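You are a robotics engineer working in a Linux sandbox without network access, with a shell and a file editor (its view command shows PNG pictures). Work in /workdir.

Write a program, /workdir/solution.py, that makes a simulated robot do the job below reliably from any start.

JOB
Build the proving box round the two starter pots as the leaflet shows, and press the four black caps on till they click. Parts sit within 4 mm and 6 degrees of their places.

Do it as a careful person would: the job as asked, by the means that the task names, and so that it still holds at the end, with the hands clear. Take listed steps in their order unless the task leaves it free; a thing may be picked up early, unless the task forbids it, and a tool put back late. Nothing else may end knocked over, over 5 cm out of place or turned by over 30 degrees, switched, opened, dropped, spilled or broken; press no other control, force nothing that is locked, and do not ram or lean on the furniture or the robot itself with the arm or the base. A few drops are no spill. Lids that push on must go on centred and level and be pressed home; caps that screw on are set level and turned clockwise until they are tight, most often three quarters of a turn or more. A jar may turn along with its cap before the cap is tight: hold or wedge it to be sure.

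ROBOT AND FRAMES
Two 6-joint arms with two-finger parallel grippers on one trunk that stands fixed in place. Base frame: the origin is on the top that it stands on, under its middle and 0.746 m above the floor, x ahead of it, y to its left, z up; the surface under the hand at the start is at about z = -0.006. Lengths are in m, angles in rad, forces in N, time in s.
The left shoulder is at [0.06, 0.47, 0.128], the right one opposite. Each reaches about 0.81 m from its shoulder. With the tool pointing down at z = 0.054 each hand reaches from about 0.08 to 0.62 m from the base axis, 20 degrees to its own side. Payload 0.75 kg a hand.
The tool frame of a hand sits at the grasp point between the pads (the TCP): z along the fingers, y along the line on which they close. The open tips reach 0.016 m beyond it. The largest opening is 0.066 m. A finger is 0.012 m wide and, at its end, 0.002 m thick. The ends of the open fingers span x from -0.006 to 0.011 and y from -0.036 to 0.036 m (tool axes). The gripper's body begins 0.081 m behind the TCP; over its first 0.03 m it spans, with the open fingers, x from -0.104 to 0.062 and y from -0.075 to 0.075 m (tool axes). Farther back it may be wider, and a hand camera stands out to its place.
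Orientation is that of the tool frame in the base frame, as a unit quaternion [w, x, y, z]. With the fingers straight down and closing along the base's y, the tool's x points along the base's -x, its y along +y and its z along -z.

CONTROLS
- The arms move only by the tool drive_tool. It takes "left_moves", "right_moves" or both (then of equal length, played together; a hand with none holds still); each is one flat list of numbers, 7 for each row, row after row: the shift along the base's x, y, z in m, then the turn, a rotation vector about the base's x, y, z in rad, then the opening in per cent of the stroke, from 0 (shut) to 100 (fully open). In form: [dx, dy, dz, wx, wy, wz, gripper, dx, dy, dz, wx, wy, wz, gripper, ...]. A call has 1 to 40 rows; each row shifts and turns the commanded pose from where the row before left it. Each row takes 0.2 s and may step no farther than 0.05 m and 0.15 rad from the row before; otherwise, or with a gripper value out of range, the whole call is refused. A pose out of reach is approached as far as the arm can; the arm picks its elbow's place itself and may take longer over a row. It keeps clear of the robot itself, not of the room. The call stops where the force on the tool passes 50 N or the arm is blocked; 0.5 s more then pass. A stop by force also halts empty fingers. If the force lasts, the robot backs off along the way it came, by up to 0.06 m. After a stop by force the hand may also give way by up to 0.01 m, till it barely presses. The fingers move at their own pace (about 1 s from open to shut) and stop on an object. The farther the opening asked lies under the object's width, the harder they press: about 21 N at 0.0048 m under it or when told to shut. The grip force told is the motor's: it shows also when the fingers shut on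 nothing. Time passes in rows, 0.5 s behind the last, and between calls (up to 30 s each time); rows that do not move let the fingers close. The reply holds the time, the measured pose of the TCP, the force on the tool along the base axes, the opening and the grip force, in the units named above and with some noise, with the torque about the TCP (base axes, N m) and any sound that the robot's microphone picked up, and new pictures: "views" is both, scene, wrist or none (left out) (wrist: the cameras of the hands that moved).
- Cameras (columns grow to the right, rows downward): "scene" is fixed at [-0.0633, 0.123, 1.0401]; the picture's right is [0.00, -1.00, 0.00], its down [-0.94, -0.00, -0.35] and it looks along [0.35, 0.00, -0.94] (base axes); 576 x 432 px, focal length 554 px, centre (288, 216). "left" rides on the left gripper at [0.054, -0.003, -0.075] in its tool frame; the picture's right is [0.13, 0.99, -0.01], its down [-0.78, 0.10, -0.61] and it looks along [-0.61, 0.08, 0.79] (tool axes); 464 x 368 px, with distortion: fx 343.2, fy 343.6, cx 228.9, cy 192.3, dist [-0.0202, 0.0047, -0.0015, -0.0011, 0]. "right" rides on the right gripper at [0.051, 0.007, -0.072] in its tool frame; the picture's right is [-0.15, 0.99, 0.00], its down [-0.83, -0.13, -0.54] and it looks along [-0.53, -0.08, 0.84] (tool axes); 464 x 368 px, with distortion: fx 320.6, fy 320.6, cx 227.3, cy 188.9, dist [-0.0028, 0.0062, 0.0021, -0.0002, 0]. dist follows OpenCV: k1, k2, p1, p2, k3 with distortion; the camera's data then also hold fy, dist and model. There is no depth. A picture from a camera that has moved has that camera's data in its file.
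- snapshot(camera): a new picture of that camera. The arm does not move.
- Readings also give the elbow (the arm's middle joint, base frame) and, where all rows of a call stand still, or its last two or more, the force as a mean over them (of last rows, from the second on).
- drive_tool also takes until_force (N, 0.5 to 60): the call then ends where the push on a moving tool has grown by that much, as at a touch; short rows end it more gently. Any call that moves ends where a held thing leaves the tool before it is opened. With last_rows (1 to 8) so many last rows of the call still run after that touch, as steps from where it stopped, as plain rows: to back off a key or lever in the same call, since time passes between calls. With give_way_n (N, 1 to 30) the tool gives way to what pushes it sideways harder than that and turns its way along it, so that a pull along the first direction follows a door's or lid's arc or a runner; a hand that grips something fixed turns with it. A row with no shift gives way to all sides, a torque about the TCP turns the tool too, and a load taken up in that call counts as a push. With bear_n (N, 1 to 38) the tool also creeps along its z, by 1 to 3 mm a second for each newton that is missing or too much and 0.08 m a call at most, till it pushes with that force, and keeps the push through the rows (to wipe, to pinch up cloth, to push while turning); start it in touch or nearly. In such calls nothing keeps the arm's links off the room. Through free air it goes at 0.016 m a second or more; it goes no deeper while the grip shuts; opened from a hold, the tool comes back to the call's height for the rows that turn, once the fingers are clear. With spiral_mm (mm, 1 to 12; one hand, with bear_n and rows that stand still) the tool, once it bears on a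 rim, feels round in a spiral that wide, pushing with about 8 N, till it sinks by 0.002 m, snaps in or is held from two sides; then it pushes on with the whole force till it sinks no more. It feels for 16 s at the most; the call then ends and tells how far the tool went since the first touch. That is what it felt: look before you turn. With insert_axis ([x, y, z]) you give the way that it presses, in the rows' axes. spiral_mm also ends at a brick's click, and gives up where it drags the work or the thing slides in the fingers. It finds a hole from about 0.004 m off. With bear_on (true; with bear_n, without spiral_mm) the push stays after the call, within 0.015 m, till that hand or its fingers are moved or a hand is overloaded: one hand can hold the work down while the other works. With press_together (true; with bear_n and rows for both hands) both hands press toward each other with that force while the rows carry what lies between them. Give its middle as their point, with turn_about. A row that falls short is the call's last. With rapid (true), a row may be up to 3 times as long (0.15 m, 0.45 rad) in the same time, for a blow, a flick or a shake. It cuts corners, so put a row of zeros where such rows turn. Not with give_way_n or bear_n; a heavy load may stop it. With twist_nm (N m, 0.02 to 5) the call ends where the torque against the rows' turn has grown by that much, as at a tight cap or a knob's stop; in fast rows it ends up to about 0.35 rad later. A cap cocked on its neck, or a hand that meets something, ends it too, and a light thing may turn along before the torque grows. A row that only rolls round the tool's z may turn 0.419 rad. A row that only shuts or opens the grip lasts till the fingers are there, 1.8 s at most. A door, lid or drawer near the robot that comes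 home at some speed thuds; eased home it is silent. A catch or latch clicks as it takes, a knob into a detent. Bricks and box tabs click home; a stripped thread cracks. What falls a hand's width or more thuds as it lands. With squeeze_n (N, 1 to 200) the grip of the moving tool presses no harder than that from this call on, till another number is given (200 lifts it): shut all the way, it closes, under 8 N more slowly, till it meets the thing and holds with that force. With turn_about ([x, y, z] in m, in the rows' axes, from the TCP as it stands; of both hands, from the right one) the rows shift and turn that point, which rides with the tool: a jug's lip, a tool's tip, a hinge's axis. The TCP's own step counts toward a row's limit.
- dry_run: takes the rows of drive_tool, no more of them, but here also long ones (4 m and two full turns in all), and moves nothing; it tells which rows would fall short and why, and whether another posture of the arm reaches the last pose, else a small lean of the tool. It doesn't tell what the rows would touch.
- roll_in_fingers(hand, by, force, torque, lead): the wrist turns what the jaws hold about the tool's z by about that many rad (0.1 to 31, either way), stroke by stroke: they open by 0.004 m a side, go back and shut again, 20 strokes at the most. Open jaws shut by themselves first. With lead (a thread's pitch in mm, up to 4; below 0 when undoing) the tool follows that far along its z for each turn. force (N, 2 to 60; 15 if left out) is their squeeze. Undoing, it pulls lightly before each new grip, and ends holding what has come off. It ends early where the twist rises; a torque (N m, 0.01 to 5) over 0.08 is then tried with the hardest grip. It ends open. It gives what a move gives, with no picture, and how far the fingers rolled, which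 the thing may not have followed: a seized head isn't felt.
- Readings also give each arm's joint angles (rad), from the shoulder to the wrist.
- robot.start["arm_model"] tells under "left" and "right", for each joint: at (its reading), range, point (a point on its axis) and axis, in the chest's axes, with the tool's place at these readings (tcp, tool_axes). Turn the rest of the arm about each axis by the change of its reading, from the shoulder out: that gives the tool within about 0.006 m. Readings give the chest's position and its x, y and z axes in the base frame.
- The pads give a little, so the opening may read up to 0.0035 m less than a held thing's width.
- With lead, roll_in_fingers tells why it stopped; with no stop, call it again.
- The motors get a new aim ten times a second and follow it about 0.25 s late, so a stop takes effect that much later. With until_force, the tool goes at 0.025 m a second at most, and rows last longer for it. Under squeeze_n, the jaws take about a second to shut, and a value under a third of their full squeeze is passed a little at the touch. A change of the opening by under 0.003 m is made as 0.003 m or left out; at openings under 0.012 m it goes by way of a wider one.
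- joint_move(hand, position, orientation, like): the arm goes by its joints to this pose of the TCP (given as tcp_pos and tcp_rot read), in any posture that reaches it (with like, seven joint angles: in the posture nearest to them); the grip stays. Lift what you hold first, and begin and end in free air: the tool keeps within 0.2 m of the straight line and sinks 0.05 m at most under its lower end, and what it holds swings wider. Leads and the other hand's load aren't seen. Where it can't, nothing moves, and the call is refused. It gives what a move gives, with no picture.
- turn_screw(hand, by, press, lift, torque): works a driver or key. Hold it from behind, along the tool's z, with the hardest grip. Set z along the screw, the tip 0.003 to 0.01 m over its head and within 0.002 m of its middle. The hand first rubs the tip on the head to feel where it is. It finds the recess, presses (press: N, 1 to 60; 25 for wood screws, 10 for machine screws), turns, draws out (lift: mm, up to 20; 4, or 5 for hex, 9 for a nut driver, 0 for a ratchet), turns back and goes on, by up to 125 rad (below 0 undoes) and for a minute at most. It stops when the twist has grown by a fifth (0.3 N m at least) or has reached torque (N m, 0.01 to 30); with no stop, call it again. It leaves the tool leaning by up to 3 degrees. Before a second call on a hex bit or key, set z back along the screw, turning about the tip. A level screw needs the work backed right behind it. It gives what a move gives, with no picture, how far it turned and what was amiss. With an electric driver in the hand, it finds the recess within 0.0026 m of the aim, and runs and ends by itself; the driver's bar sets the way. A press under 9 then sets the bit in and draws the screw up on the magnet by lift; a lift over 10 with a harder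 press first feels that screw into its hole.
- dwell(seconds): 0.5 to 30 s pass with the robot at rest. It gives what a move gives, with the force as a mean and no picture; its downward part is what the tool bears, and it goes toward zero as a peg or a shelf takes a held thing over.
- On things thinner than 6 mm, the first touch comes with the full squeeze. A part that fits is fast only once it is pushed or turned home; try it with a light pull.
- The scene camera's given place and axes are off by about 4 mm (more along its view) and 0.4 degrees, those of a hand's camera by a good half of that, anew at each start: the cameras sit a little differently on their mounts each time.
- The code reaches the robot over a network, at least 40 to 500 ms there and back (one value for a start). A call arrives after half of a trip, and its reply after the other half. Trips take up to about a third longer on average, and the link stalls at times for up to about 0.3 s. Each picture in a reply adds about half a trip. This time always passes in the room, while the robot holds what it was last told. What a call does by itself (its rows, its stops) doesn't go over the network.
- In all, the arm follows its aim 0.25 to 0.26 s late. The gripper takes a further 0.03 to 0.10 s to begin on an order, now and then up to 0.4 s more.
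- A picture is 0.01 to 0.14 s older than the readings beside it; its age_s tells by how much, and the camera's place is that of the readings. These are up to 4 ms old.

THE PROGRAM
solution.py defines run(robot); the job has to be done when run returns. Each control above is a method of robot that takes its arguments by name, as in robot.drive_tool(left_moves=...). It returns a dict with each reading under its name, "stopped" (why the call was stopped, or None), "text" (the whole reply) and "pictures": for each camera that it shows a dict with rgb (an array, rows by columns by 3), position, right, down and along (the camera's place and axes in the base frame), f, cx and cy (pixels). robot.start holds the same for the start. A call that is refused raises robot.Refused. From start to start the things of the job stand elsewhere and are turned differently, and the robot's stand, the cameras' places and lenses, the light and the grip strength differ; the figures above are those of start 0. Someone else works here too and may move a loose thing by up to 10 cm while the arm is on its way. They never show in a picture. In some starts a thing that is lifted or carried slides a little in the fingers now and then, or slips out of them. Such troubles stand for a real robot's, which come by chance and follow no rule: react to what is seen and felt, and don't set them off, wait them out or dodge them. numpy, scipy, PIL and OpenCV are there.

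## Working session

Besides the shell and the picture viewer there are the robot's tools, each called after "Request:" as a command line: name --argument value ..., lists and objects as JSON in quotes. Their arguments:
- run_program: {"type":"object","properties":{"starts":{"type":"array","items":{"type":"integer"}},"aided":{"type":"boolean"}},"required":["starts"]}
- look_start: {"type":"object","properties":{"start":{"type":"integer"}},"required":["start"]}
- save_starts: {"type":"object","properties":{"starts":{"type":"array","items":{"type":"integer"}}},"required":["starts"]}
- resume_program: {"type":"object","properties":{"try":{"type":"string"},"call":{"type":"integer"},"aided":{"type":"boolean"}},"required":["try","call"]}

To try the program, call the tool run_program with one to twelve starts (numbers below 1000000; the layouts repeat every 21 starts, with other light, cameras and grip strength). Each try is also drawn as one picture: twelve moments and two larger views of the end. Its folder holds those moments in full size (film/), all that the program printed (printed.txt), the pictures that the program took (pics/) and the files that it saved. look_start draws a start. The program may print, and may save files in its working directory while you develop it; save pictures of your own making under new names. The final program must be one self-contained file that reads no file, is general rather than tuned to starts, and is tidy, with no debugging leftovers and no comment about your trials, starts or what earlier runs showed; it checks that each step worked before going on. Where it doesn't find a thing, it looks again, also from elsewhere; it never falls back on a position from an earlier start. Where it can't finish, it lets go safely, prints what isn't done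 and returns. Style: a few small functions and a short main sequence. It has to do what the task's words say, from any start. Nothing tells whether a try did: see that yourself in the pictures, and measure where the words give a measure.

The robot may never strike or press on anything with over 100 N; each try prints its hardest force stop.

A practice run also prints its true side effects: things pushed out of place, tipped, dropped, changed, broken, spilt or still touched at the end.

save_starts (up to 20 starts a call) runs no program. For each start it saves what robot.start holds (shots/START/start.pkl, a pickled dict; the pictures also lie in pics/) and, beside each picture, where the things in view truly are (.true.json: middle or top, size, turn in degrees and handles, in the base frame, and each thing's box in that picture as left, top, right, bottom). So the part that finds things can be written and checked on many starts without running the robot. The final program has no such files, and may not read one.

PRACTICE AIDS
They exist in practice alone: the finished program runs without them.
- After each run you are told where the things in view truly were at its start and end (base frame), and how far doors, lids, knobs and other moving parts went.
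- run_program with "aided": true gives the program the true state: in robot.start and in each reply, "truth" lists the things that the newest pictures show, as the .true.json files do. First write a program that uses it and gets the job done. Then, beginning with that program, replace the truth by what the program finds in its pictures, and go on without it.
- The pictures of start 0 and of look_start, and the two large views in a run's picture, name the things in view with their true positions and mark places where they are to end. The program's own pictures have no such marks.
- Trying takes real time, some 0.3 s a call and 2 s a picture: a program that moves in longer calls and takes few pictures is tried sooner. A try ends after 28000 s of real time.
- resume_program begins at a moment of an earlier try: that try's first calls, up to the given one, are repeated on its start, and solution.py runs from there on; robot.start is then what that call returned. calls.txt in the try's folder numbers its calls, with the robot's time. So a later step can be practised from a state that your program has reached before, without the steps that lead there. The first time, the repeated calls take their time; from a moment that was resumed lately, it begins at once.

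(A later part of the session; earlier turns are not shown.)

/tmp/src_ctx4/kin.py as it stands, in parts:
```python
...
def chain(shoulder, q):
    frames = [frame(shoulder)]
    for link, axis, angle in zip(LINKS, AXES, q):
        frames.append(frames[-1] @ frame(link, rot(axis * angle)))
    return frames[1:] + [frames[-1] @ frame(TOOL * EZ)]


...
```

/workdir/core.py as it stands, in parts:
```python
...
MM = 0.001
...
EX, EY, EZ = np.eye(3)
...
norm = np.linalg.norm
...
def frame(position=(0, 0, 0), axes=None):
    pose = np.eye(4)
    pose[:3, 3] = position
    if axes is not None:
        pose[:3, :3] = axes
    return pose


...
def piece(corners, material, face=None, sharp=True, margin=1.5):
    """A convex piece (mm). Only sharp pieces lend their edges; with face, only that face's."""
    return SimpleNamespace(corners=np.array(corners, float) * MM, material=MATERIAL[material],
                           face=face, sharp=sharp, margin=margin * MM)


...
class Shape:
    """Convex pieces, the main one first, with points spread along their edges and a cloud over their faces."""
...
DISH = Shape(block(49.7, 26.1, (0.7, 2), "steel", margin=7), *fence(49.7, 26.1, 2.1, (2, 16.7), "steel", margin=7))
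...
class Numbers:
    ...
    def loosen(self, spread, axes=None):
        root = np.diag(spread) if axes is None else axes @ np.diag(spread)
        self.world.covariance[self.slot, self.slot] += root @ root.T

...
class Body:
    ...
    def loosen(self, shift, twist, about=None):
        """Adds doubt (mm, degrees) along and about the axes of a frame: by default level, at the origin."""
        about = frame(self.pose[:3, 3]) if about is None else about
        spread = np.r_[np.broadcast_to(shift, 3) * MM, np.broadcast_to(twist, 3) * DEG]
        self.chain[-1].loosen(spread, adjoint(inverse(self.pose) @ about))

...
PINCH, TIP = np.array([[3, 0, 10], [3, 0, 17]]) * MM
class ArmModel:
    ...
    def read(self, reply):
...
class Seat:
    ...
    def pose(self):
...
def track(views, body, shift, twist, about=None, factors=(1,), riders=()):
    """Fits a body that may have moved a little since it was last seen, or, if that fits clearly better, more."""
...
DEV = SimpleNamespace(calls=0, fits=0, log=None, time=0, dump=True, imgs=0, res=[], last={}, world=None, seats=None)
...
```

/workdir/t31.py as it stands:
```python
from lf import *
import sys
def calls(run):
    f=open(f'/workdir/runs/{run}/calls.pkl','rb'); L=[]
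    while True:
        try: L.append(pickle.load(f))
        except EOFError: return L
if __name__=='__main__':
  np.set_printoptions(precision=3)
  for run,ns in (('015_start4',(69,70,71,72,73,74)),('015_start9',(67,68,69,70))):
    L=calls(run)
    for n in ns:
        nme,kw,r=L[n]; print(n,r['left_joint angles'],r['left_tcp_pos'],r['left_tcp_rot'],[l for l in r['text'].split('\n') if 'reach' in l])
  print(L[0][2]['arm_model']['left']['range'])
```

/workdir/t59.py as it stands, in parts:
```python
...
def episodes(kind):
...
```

View /tmp/o.png

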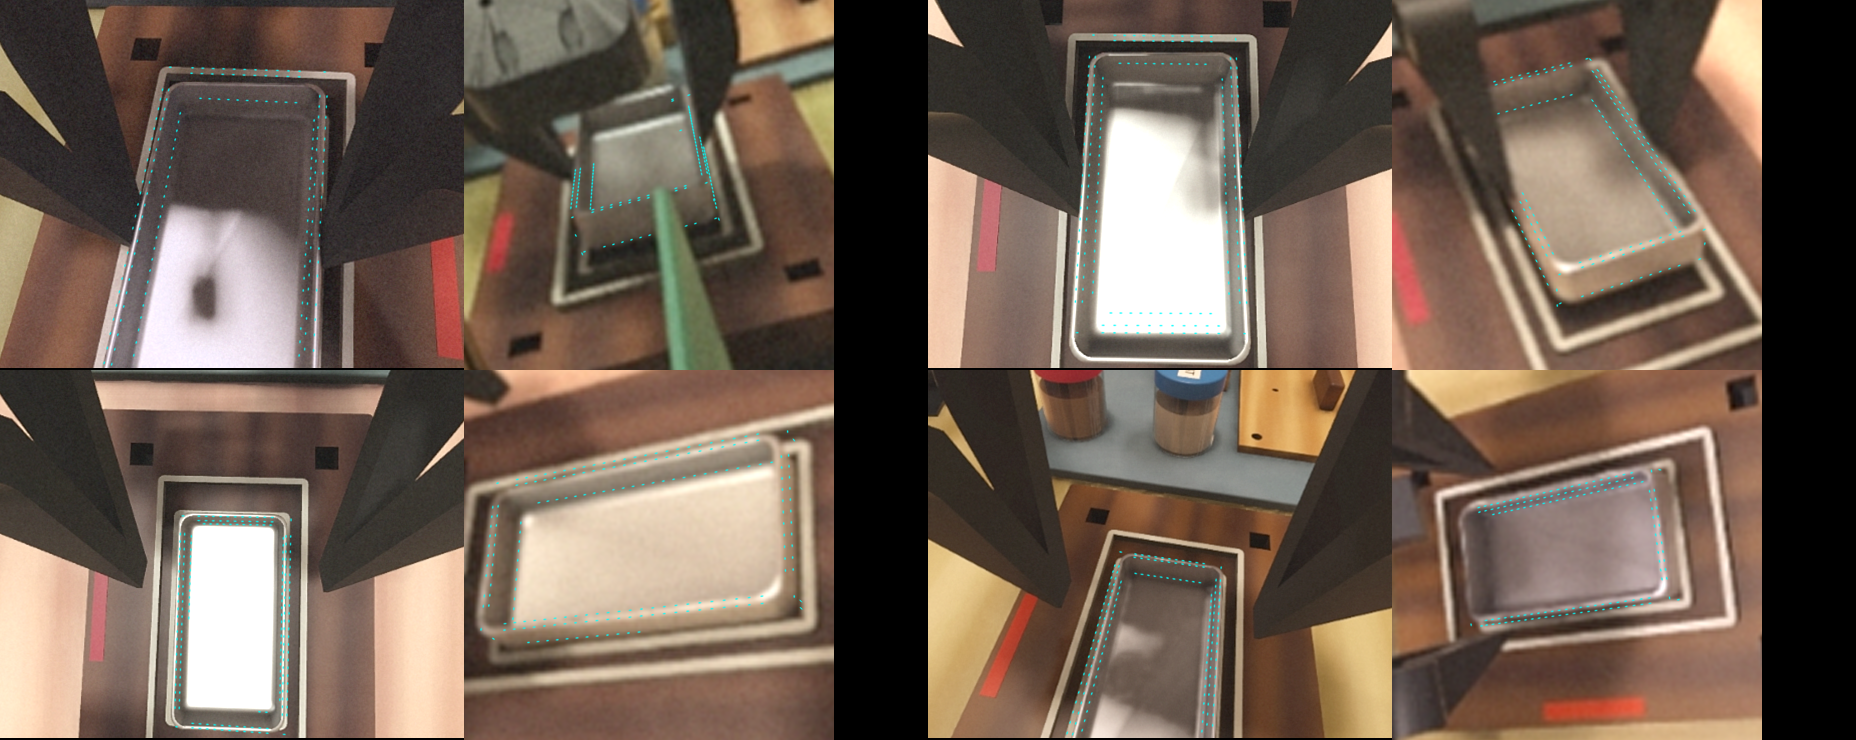

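```bash
cd /workdir && cat > t64.py <<'E'
import t59
from t59 import *
def loop(hx,hy,r,z,n=3): return [(sx*(hx-r)+r*math.cos(a),sy*(hy-r)+r*math.sin(a),z) for k,(sx,sy) in enumerate(((1,1),(-1,1),(-1,-1),(1,-1))) for a in (k+np.linspace(0,1,n))*np.pi/2]
def hull(hx=50.1,hy=26.1,r=7.5,H=16.6): vars(DISH).update(vars(Shape(piece(loop(hx,hy,r,H,4)+loop(hx,hy,r,1.3,4)+loop(hx-1.5,hy-1.5,r-1.5,0,4),'steel',margin=1))))
def hollow(hx=50,hy=26.1,r=7.5,H=16.6,w=2.1,f=2,b=.7,ins=0):
    C=np.array([loop(hx,hy,r,f),loop(hx,hy,r,H),loop(hx-w-ins,hy-w-ins,r-w,f),loop(hx-w,hy-w,r-w,H)])
    vars(DISH).update(vars(Shape(piece(loop(hx,hy,r,b)+loop(hx,hy,r,f),'steel',margin=.5),*[piece(np.vstack([C[:,k-1],C[:,k]]),'steel',margin=.5) for k in range(12)])))
def prior(arm,part,seat):
    part.chain[-1].value=part.chain[-1].value@frame(-1.1*MM*EZ); part.loosen((0,0,0),(2,0,0),arm.hand.pose@frame(PINCH))
t59.prior=prior
def fin(f):
    m=re.search(r'fit#(\d+) DISH (lr|rl).*\n(.*(watch|fit#).*\n)*.*FINAL water dish ok',open(f).read())
    if m:
        V,B,a,kw=lf(f[5:-8],m[1]); B.chain[-1].value=B.chain[-1].value@frame(-.9*MM*EZ); core.track(V,B,*a,**kw)
        return [np.r_[B.chain[-1].value[:3,3]/MM/B.scale,100*DEV.res[0].support]]
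    return []
def test(tag):
    with mp.Pool(2) as P: R=sum(P.map(play,list(episodes('dish')),1),[]); F=np.array(sum(P.map(fin,sorted(glob.glob('runs/01[578]_start*/dev.txt'))),[]))
    n=lambda s: np.array(re.findall(r'-?\d+\.\d',s),float)
    A=np.array([n(r[1]) for r in R if r[-1] and '23' not in r[0]]); S=np.array([n(r[2])[-1] for r in R if r[-1] and '23' not in r[0]])
    print(tag,'hover',np.sort(norm(A[:,:2],axis=1))[[10,-4,-3,-2,-1]],'tilt',np.sort(norm(A[:,3:5],axis=1))[[10,-2,-1]],'sup',np.quantile(S,[0,.1,.5]),'23:',[r[1] for r in R if '23' in r[0]][0])
    print('     final',np.sort(norm(F[:,:2],axis=1))[[10,-3,-2,-1]],np.quantile(F[:,2],[0,.5,1]),np.quantile(F[:,3],[0,.1,.5]),flush=True)
if __name__=='__main__': exec(sys.argv[1])
E
time python3 t64.py "test('sharp'); hull(); test('hull'); hollow(); test('hollow'); hollow(f=3); test('f3'); hollow(w=1.7); test('w1.7'); hollow(ins=.8); test('ins')"
```

```text
sharp hover [0.78 1.94 2.3  2.7  5.64] tilt [1.08 3.54 4.31] sup [41.  48.  60.4] 23: [5.1 -1.8 8.0][-11.3 -1.8 -0.1]
     final [0.83 2.21 2.95 3.17] [27.96 30.16 31.6 ] [44.78 51.58 58.98]
hull hover [0.81 1.46 2.42 3.01 4.26] tilt [0.7  2.47 4.34] sup [43.7  54.08 69.7 ] 23: [7.2 0.6 5.2][2.2 -3.6 -0.2]
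     final [0.81 1.57 1.61 1.74] [28.38 30.14 32.52] [51.95 59.88 72.5 ]
hollow hover [0.72 1.39 1.61 2.04 2.24] tilt [1.06 2.75 4.32] sup [38.2  40.56 57.7 ] 23: [5.9 -2.1 9.1][-12.3 -2.3 -0.0]
     final [0.83 1.7  2.21 2.63] [29.18 30.36 32.04] [45.32 48.38 55.37]
f3 hover [0.72 1.28 1.3  1.35 2.14] tilt [0.73 4.4  4.59] sup [38.3  39.96 54.6 ] 23: [4.7 -2.1 7.4][-11.5 -2.3 -0.2]
     final [0.89 1.71 1.91 2.71] [28.79 30.21 31.83] [44.5  48.82 54.47]
w1.7 hover [0.73 1.1  1.13 1.53 2.5 ] tilt [1.   3.01 5.87] sup [41.4  43.74 58.7 ] 23: [5.2 -2.0 7.6][-11.8 -2.3 -0.3]
     final [0.87 1.33 1.86 2.91] [28.71 30.04 31.47] [46.46 49.44 55.25]
ins hover [0.81 1.44 2.25 2.31 2.89] tilt [1.08 3.69 5.45] sup [39.8 43.  55.6] 23: [5.7 -1.6 8.3][-10.6 -2.4 0.2]
     final [0.84 1.38 1.44 2.29] [28.95 30.47 31.61] [46.2 49.9 55.4]
real	1m20.918s
user	2m30.837s
sys	0m2.947s
```

```bash
cd /workdir && ls src && wc -l src/*.py && cat src/b_shapes.py && cat t64.py
```

```text
a_math.py
b_shapes.py
c_world.py
d_vision.py
e_arm.py
f_plan.py
h_parts.py
i_moves.py
j_handle.py
k_find.py
kin.py
l_survey.py
m_job.py
z_dev.py
z_res.py
z_run1.py
z_run2.py
z_run3.py
   159 src/a_math.py
   199 src/b_shapes.py
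   188 src/c_world.py
   255 src/d_vision.py
   216 src/e_arm.py
   190 src/f_plan.py
   130 src/h_parts.py
   107 src/i_moves.py
   279 src/j_handle.py
   301 src/k_find.py
    48 src/kin.py
   104 src/l_survey.py
    91 src/m_job.py
   105 src/z_dev.py
    21 src/z_res.py
    32 src/z_run1.py
     7 src/z_run2.py
    20 src/z_run3.py
  2452 total


# ---------------------------------------------------------------- shapes

# Log brightness, red less green and green less blue of each material, and how much they vary.
MATERIALS = {
    "unknown": ((-0.6, 0.05, 0.1), (1.5, 0.6, 0.6)),
    "table": ((-0.33, 0.14, 0.3), (0.22, 0.07, 0.13)),
    "mat": ((-0.7, -0.13, -0.075), (0.2, 0.035, 0.03)),
    "holder": ((-0.9, -0.13, -0.075), (0.25, 0.04, 0.035)),
    "black": ((-1.15, -0.01, -0.04), (0.25, 0.05, 0.04)),
    "hole": ((-1.5, 0.18, 0.15), (0.35, 0.13, 0.17)),
    "walnut": ((-0.93, 0.3, 0.11), (0.25, 0.09, 0.09)),
    "beech": ((-0.48, 0.26, 0.34), (0.24, 0.08, 0.14)),
    "groove": ((-1.1, 0.25, 0.22), (0.3, 0.1, 0.14)),
    "white": ((-0.05, 0.01, 0.01), (0.2, 0.04, 0.05)),
    "steel": ((-0.35, 0.04, 0.06), (0.35, 0.07, 0.11)),
    "green": ((-0.72, -0.29, 0.13), (0.2, 0.08, 0.06)),
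    "red": ((-0.62, 0.92, 0.02), (0.2, 0.2, 0.26)),
    "blue": ((-0.58, -0.36, -0.37), (0.18, 0.14, 0.09)),
    "jar": ((-0.55, 0.12, 0.12), (0.25, 0.12, 0.14)),
    "glass": ((-0.5, -0.23, -0.085), (0.18, 0.03, 0.03)),
    "glass before table": ((-0.25, 0, 0.2), (0.15, 0.04, 0.06)),
    "cap": ((-1.05, 0.02, 0.02), (0.28, 0.05, 0.09)),
}
MATERIAL = {name: number for number, name in enumerate(MATERIALS)}
COLOURS, COLOUR_SPREADS = np.array(list(MATERIALS.values())).transpose(1, 0, 2)


def piece(corners, material, face=None, sharp=True, margin=1.5):
    """A convex piece (mm). Only sharp pieces lend their edges; with face, only that face's."""
    return SimpleNamespace(corners=np.array(corners, float) * MM, material=MATERIAL[material],
                           face=face, sharp=sharp, margin=margin * MM)


def span(middle, half):
    return middle - half, middle + half


def block(x, y, z, material, **options):
    ranges = [span(0, side) if np.isscalar(side) else side for side in (x, y, z)]
    return piece(list(itertools.product(*ranges)), material, **options)


def drum(radius, z, material, at=(0, 0), **options):
    radii = np.broadcast_to(radius, len(z))
    sides = 12 if max(radii) < 6 else 20 if max(radii) < 20 else 28
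    angles = np.arange(sides) * 2 * math.pi / sides
    radii = radii * (1 + 3.3 / sides ** 2)
    corners = [(at[0] + r * math.cos(a), at[1] + r * math.sin(a), h) for r, h in zip(radii, z) for a in angles]
    return piece(corners, material, **options)


def hull_faces(corners):
    """The planes of a convex piece, and its edges as (end, end, plane, plane)."""
    hull = ConvexHull(corners)
    normals = hull.equations[:, :3]
    firsts, face_of = np.unique((normals @ normals.T > 1 - 1e-7).argmax(1), return_inverse=True)
    edges = [(*corners[np.intersect1d(hull.simplices[a], hull.simplices[b])], face_of[a], face_of[b])
             for a, others in enumerate(hull.neighbors) for b in others if face_of[a] < face_of[b]]
    return hull.equations[firsts], edges


def surface_points(pieces, spacing):
    points = []
    for item in pieces:
        for triangle in item.corners[ConvexHull(item.corners).simplices]:
            count = int(2 * norm(np.ptp(triangle, axis=0)) / spacing) + 1
            a, b = np.triu_indices(count + 1)
            points.append(np.c_[a, b - a, count - b] / count @ triangle)
    points = np.vstack([item.corners for item in pieces] + points)
    return points[np.unique(np.round(points / spacing) @ (1, 1e3, 1e6), return_index=True)[1]]


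class Shape:
    """Convex pieces, the main one first, with points spread along their edges and a cloud over their faces."""

    def __init__(self, *pieces, grain=4, thin=False):
        self.pieces, self.cloud, self.thin = pieces, surface_points(pieces, grain * MM), thin
        planes, rows = [], []
        for number, item in enumerate(pieces):
            faces, edges = hull_faces(item.corners)
            for start, end, a, b in edges if item.sharp else ():
                if item.face is None or max(faces[[a, b], :3] @ item.face) > 0.999:
                    rows += self.edge_rows(start, end, item.margin, len(planes) + a, len(planes) + b, len(rows))
            planes += [(*face, number) for face in faces]
        self.planes, self.owner = np.array(planes)[:, :4], np.array(planes)[:, 4].astype(int)
        self.firsts = np.searchsorted(self.owner, np.arange(len(pieces)))
        self.materials = np.array([item.material for item in pieces])
        rows = np.array(rows).reshape(-1, 9)
        self.points, self.strides = rows[:, :3], rows[:, 3:6]
        self.faces, self.lines = rows[:, 6:8].astype(int), rows[:, 8].astype(int)
        self.corners = np.vstack([item.corners for item in pieces])
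        self.low, self.high = self.corners.min(0), self.corners.max(0)
        self.middle, self.radius = pieces[0].corners.mean(0), norm(self.high - self.low) / 2

    @staticmethod
    def edge_rows(start, end, margin, face_a, face_b, line):
        length = norm(end - start)
        used = max(length - 2 * margin, min(length, 3 * MM))
        count = int(np.clip(round(used / (3.5 * MM)), 1, 24))
        stride = unit(end - start) * used / count
        return [(*((start + end) / 2 + stride * (k - (count - 1) / 2)), *stride, face_a, face_b, line)
                for k in range(count)]

    def contour(self, eye):
        """The numbers of the points on the outlines and creases that face the eye."""
        grazing = 0.015 * self.thin * norm(eye - self.middle)
        front, normals = (self.planes @ np.append(eye, 1) > grazing)[self.faces], self.planes[self.faces, :3]
        crease = front.all(1) & ((normals[:, 0] * normals[:, 1]).sum(1) < 0.5)
        return np.flatnonzero(crease | (front[:, 0] != front[:, 1]))

    def cast(self, eye, rays):
        """How far each ray goes till it meets the shape, and the plane that it meets."""
        reach, met = np.full(len(rays), np.inf), np.zeros(len(rays), int)
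        slabs = (np.stack([self.low, self.high]) - eye)[:, None] / (rays + 1e-12)
        near = np.flatnonzero(np.maximum(slabs.min(0).max(1), 0) <= slabs.max(0).min(1))
        if len(near):
            rates = (self.planes[:, :3] @ rays[near].T + 1e-12).astype(np.float32)
            times = -(self.planes @ np.append(eye, 1)).astype(np.float32)[:, None] / rates
            entries, exits = np.where(rates < 0, times, -np.inf), np.where(rates < 0, np.inf, times)
            for first, last in zip(self.firsts, [*self.firsts[1:], len(self.planes)]):
                entry = entries[first:last].max(0)
                hit = (entry > 0) & (entry <= exits[first:last].min(0)) & (entry < reach[near])
                reach[near[hit]], met[near[hit]] = entry[hit], first + entries[first:last, hit].argmax(0)
        return reach, met


def fence(x, y, width, z, material, **options):
    """Four walls with these outer half sizes."""
    return [block(*sides, z, material, **options) for sign in (-1, 1)
            for sides in ((x, span(sign * (y - width / 2), width / 2)), (span(sign * (x - width / 2), width / 2), y))]


def top_mark(x, y, height, material):
    return block(x, y, (height - 0.2, height + 0.05), material, face=EZ)


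def round_hole(radius, height, at):
    return drum(radius, (height - 0.2, height + 0.05), "hole", at, face=EZ)


def pot_shape(colour):
    return Shape(drum(26.2, (49, 61.3), colour), drum(25, (0, 49), "jar"), top_mark(20.2, 7.8, 61.3, "white"))


def sheet_shape(half, height, material):
    outline = np.array([(half - 2, 0.9, 0), (half, 2, 3), (half, 2, height - 3), (half - 2, 0.9, height)])
    corners = np.vstack([outline * (x, y, 1) for x in (-1, 1) for y in (-1, 1)])
    return Shape(piece(corners, material, margin=3), thin=True)


def finger_shape(side):
    blade = [(8, 0, 17), (-2, 0, 17), (8, 1.2, 17), (-2, 1.2, 17),
             (24.6, 8.5, -66), (-30, 8.2, -66), (26.7, 32, -66), (-30, 32, -66)]
    root = [(16, 8, -30), (16, 30, -30), (24, 4, -50), (27, 13, -46), (27, 42, -46),
            (27, 42, -66), (-30, 42, -66), (-30, 9, -66)]
    return Shape(piece(np.array(blade) * (1, side, 1), "black"),
                 piece(np.array(root) * (1, side, 1), "black", sharp=False), grain=7)


def limb_shape(*boxes, grain):
    return Shape(*[block(*box, "black", sharp=False) for box in boxes], grain=grain)


CORNERS = ((-85, -50), (85, -50), (85, 50), (-85, 50))
BOARD, TENON, POST_TOP, PIN_TOP, LID_TOP, SHELF_TOP, MAT_TOP = 30, 16, 113.7, 133, 8, 22.6, 10
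RING, VENT = 38, (0, 30)

BASE = Shape(block(110, 75, (0, BOARD), "walnut", face=EZ, margin=4),
             *fence(54.2, 30.2, 3.4, (BOARD, 34.6), "white", face=EZ, margin=5),
             *fence(72.2, 39.2, 3.4, (BOARD, 34.6), "white", face=EZ, margin=5),
             *[top_mark(span(x, 6.15), span(y, 6.15), BOARD, "hole") for x, y in CORNERS])
DISH = Shape(block(49.7, 26.1, (0.7, 2), "steel", margin=7), *fence(49.7, 26.1, 2.1, (2, 16.7), "steel", margin=7))
SHELF = Shape(block(68, 35, (SHELF_TOP - 5, SHELF_TOP), "beech", face=EZ), block(4.8, 21.5, (SHELF_TOP, 49), "beech"),
              *[block(span(x, 5), 35, (0, SHELF_TOP - 5), "beech") for x in (-63, 63)],
              *[top_mark(span(x, 15.8), span(y, 2.7), SHELF_TOP, "hole") for x in (-RING, RING) for y in (-12, 0, 12)])
RYE, WHEAT = pot_shape("red"), pot_shape("blue")
POST = Shape(block(9.95, 9.95, (TENON, POST_TOP), "beech"), block(5.6, 5.6, (0, TENON), "beech"),
             drum((4, 4, 2.1), (POST_TOP, 128, PIN_TOP), "steel"),
             block((9.8, 10), 2.65, (TENON, POST_TOP), "groove", face=EX),
             block(2.65, (9.8, 10), (TENON, POST_TOP), "groove", face=EY),
             top_mark((5.1, 10), 2.65, POST_TOP, "groove"), top_mark(2.65, (5.1, 10), POST_TOP, "groove"))
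PANEL, PANE = sheet_shape(44.1, 96.4, "green"), sheet_shape(79.3, 97.6, "glass")
LID = Shape(block(100, 64.9, (0, LID_TOP), "beech"), block(29.4, span(-16, 6.1), (LID_TOP, 33.6), "walnut", margin=3),
            *[round_hole(4.5, LID_TOP, corner) for corner in CORNERS], round_hole(2.9, LID_TOP, VENT))
CAP = Shape(drum((9.9, 9.9, 8), (0, 15, 16.5), "cap"))
THERMOMETER = Shape(drum(15.8, (42, 56), "steel"), drum((0.7, 2, 2), (0, 4, 42), "steel"))

TUBE = Shape(drum(7, (0, 31), "holder"), round_hole(3, 31, (0, 0)))
HOLDER = Shape(block(22, 11, (0, 14), "holder"))
LEAFLET = Shape(piece([(x, y + back, z) for x in (-209, 209) for y, z in ((0, 2), (135, 265)) for back in (0, 2)],
                      "white", margin=5), grain=8)

FINGERS = {side: finger_shape(side) for side in (-1, 1)}
GRIPPER = limb_shape((32, 75, (-112, -66)), (32, 38, (-200, -112)), ((32, 64), 22, (-105, -64)),
                     ((-106, -32), 24, (-150, -81)), grain=15)
LIMBS = {1: limb_shape((22, 24, (0, 250)), ((-25, 80), 50, (250, 330)), grain=30),
         2: limb_shape((30, 45, (-30, 90)), (22, 24, (90, 200)), (30, 45, (200, 325)), grain=25), 6: GRIPPER}
import t59
from t59 import *
def loop(hx,hy,r,z,n=3): return [(sx*(hx-r)+r*math.cos(a),sy*(hy-r)+r*math.sin(a),z) for k,(sx,sy) in enumerate(((1,1),(-1,1),(-1,-1),(1,-1))) for a in (k+np.linspace(0,1,n))*np.pi/2]
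def hull(hx=50.1,hy=26.1,r=7.5,H=16.6): vars(DISH).update(vars(Shape(piece(loop(hx,hy,r,H,4)+loop(hx,hy,r,1.3,4)+loop(hx-1.5,hy-1.5,r-1.5,0,4),'steel',margin=1))))
def hollow(hx=50,hy=26.1,r=7.5,H=16.6,w=2.1,f=2,b=.7,ins=0):
    C=np.array([loop(hx,hy,r,f),loop(hx,hy,r,H),loop(hx-w-ins,hy-w-ins,r-w,f),loop(hx-w,hy-w,r-w,H)])
    vars(DISH).update(vars(Shape(piece(loop(hx,hy,r,b)+loop(hx,hy,r,f),'steel',margin=.5),*[piece(np.vstack([C[:,k-1],C[:,k]]),'steel',margin=.5) for k in range(12)])))
def prior(arm,part,seat):
    part.chain[-1].value=part.chain[-1].value@frame(-1.1*MM*EZ); part.loosen((0,0,0),(2,0,0),arm.hand.pose@frame(PINCH))
t59.prior=prior
def fin(f):
    m=re.search(r'fit#(\d+) DISH (lr|rl).*\n(.*(watch|fit#).*\n)*.*FINAL water dish ok',open(f).read())
    if m:
        V,B,a,kw=lf(f[5:-8],m[1]); B.chain[-1].value=B.chain[-1].value@frame(-.9*MM*EZ); core.track(V,B,*a,**kw)
        return [np.r_[B.chain[-1].value[:3,3]/MM/B.scale,100*DEV.res[0].support]]
    return []
def test(tag):
    with mp.Pool(2) as P: R=sum(P.map(play,list(episodes('dish')),1),[]); F=np.array(sum(P.map(fin,sorted(glob.glob('runs/01[578]_start*/dev.txt'))),[]))
    n=lambda s: np.array(re.findall(r'-?\d+\.\d',s),float)
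    A=np.array([n(r[1]) for r in R if r[-1] and '23' not in r[0]]); S=np.array([n(r[2])[-1] for r in R if r[-1] and '23' not in r[0]])
    print(tag,'hover',np.sort(norm(A[:,:2],axis=1))[[10,-4,-3,-2,-1]],'tilt',np.sort(norm(A[:,3:5],axis=1))[[10,-2,-1]],'sup',np.quantile(S,[0,.1,.5]),'23:',[r[1] for r in R if '23' in r[0]][0])
    print('     final',np.sort(norm(F[:,:2],axis=1))[[10,-3,-2,-1]],np.quantile(F[:,2],[0,.5,1]),np.quantile(F[:,3],[0,.1,.5]),flush=True)
if __name__=='__main__': exec(sys.argv[1])
```

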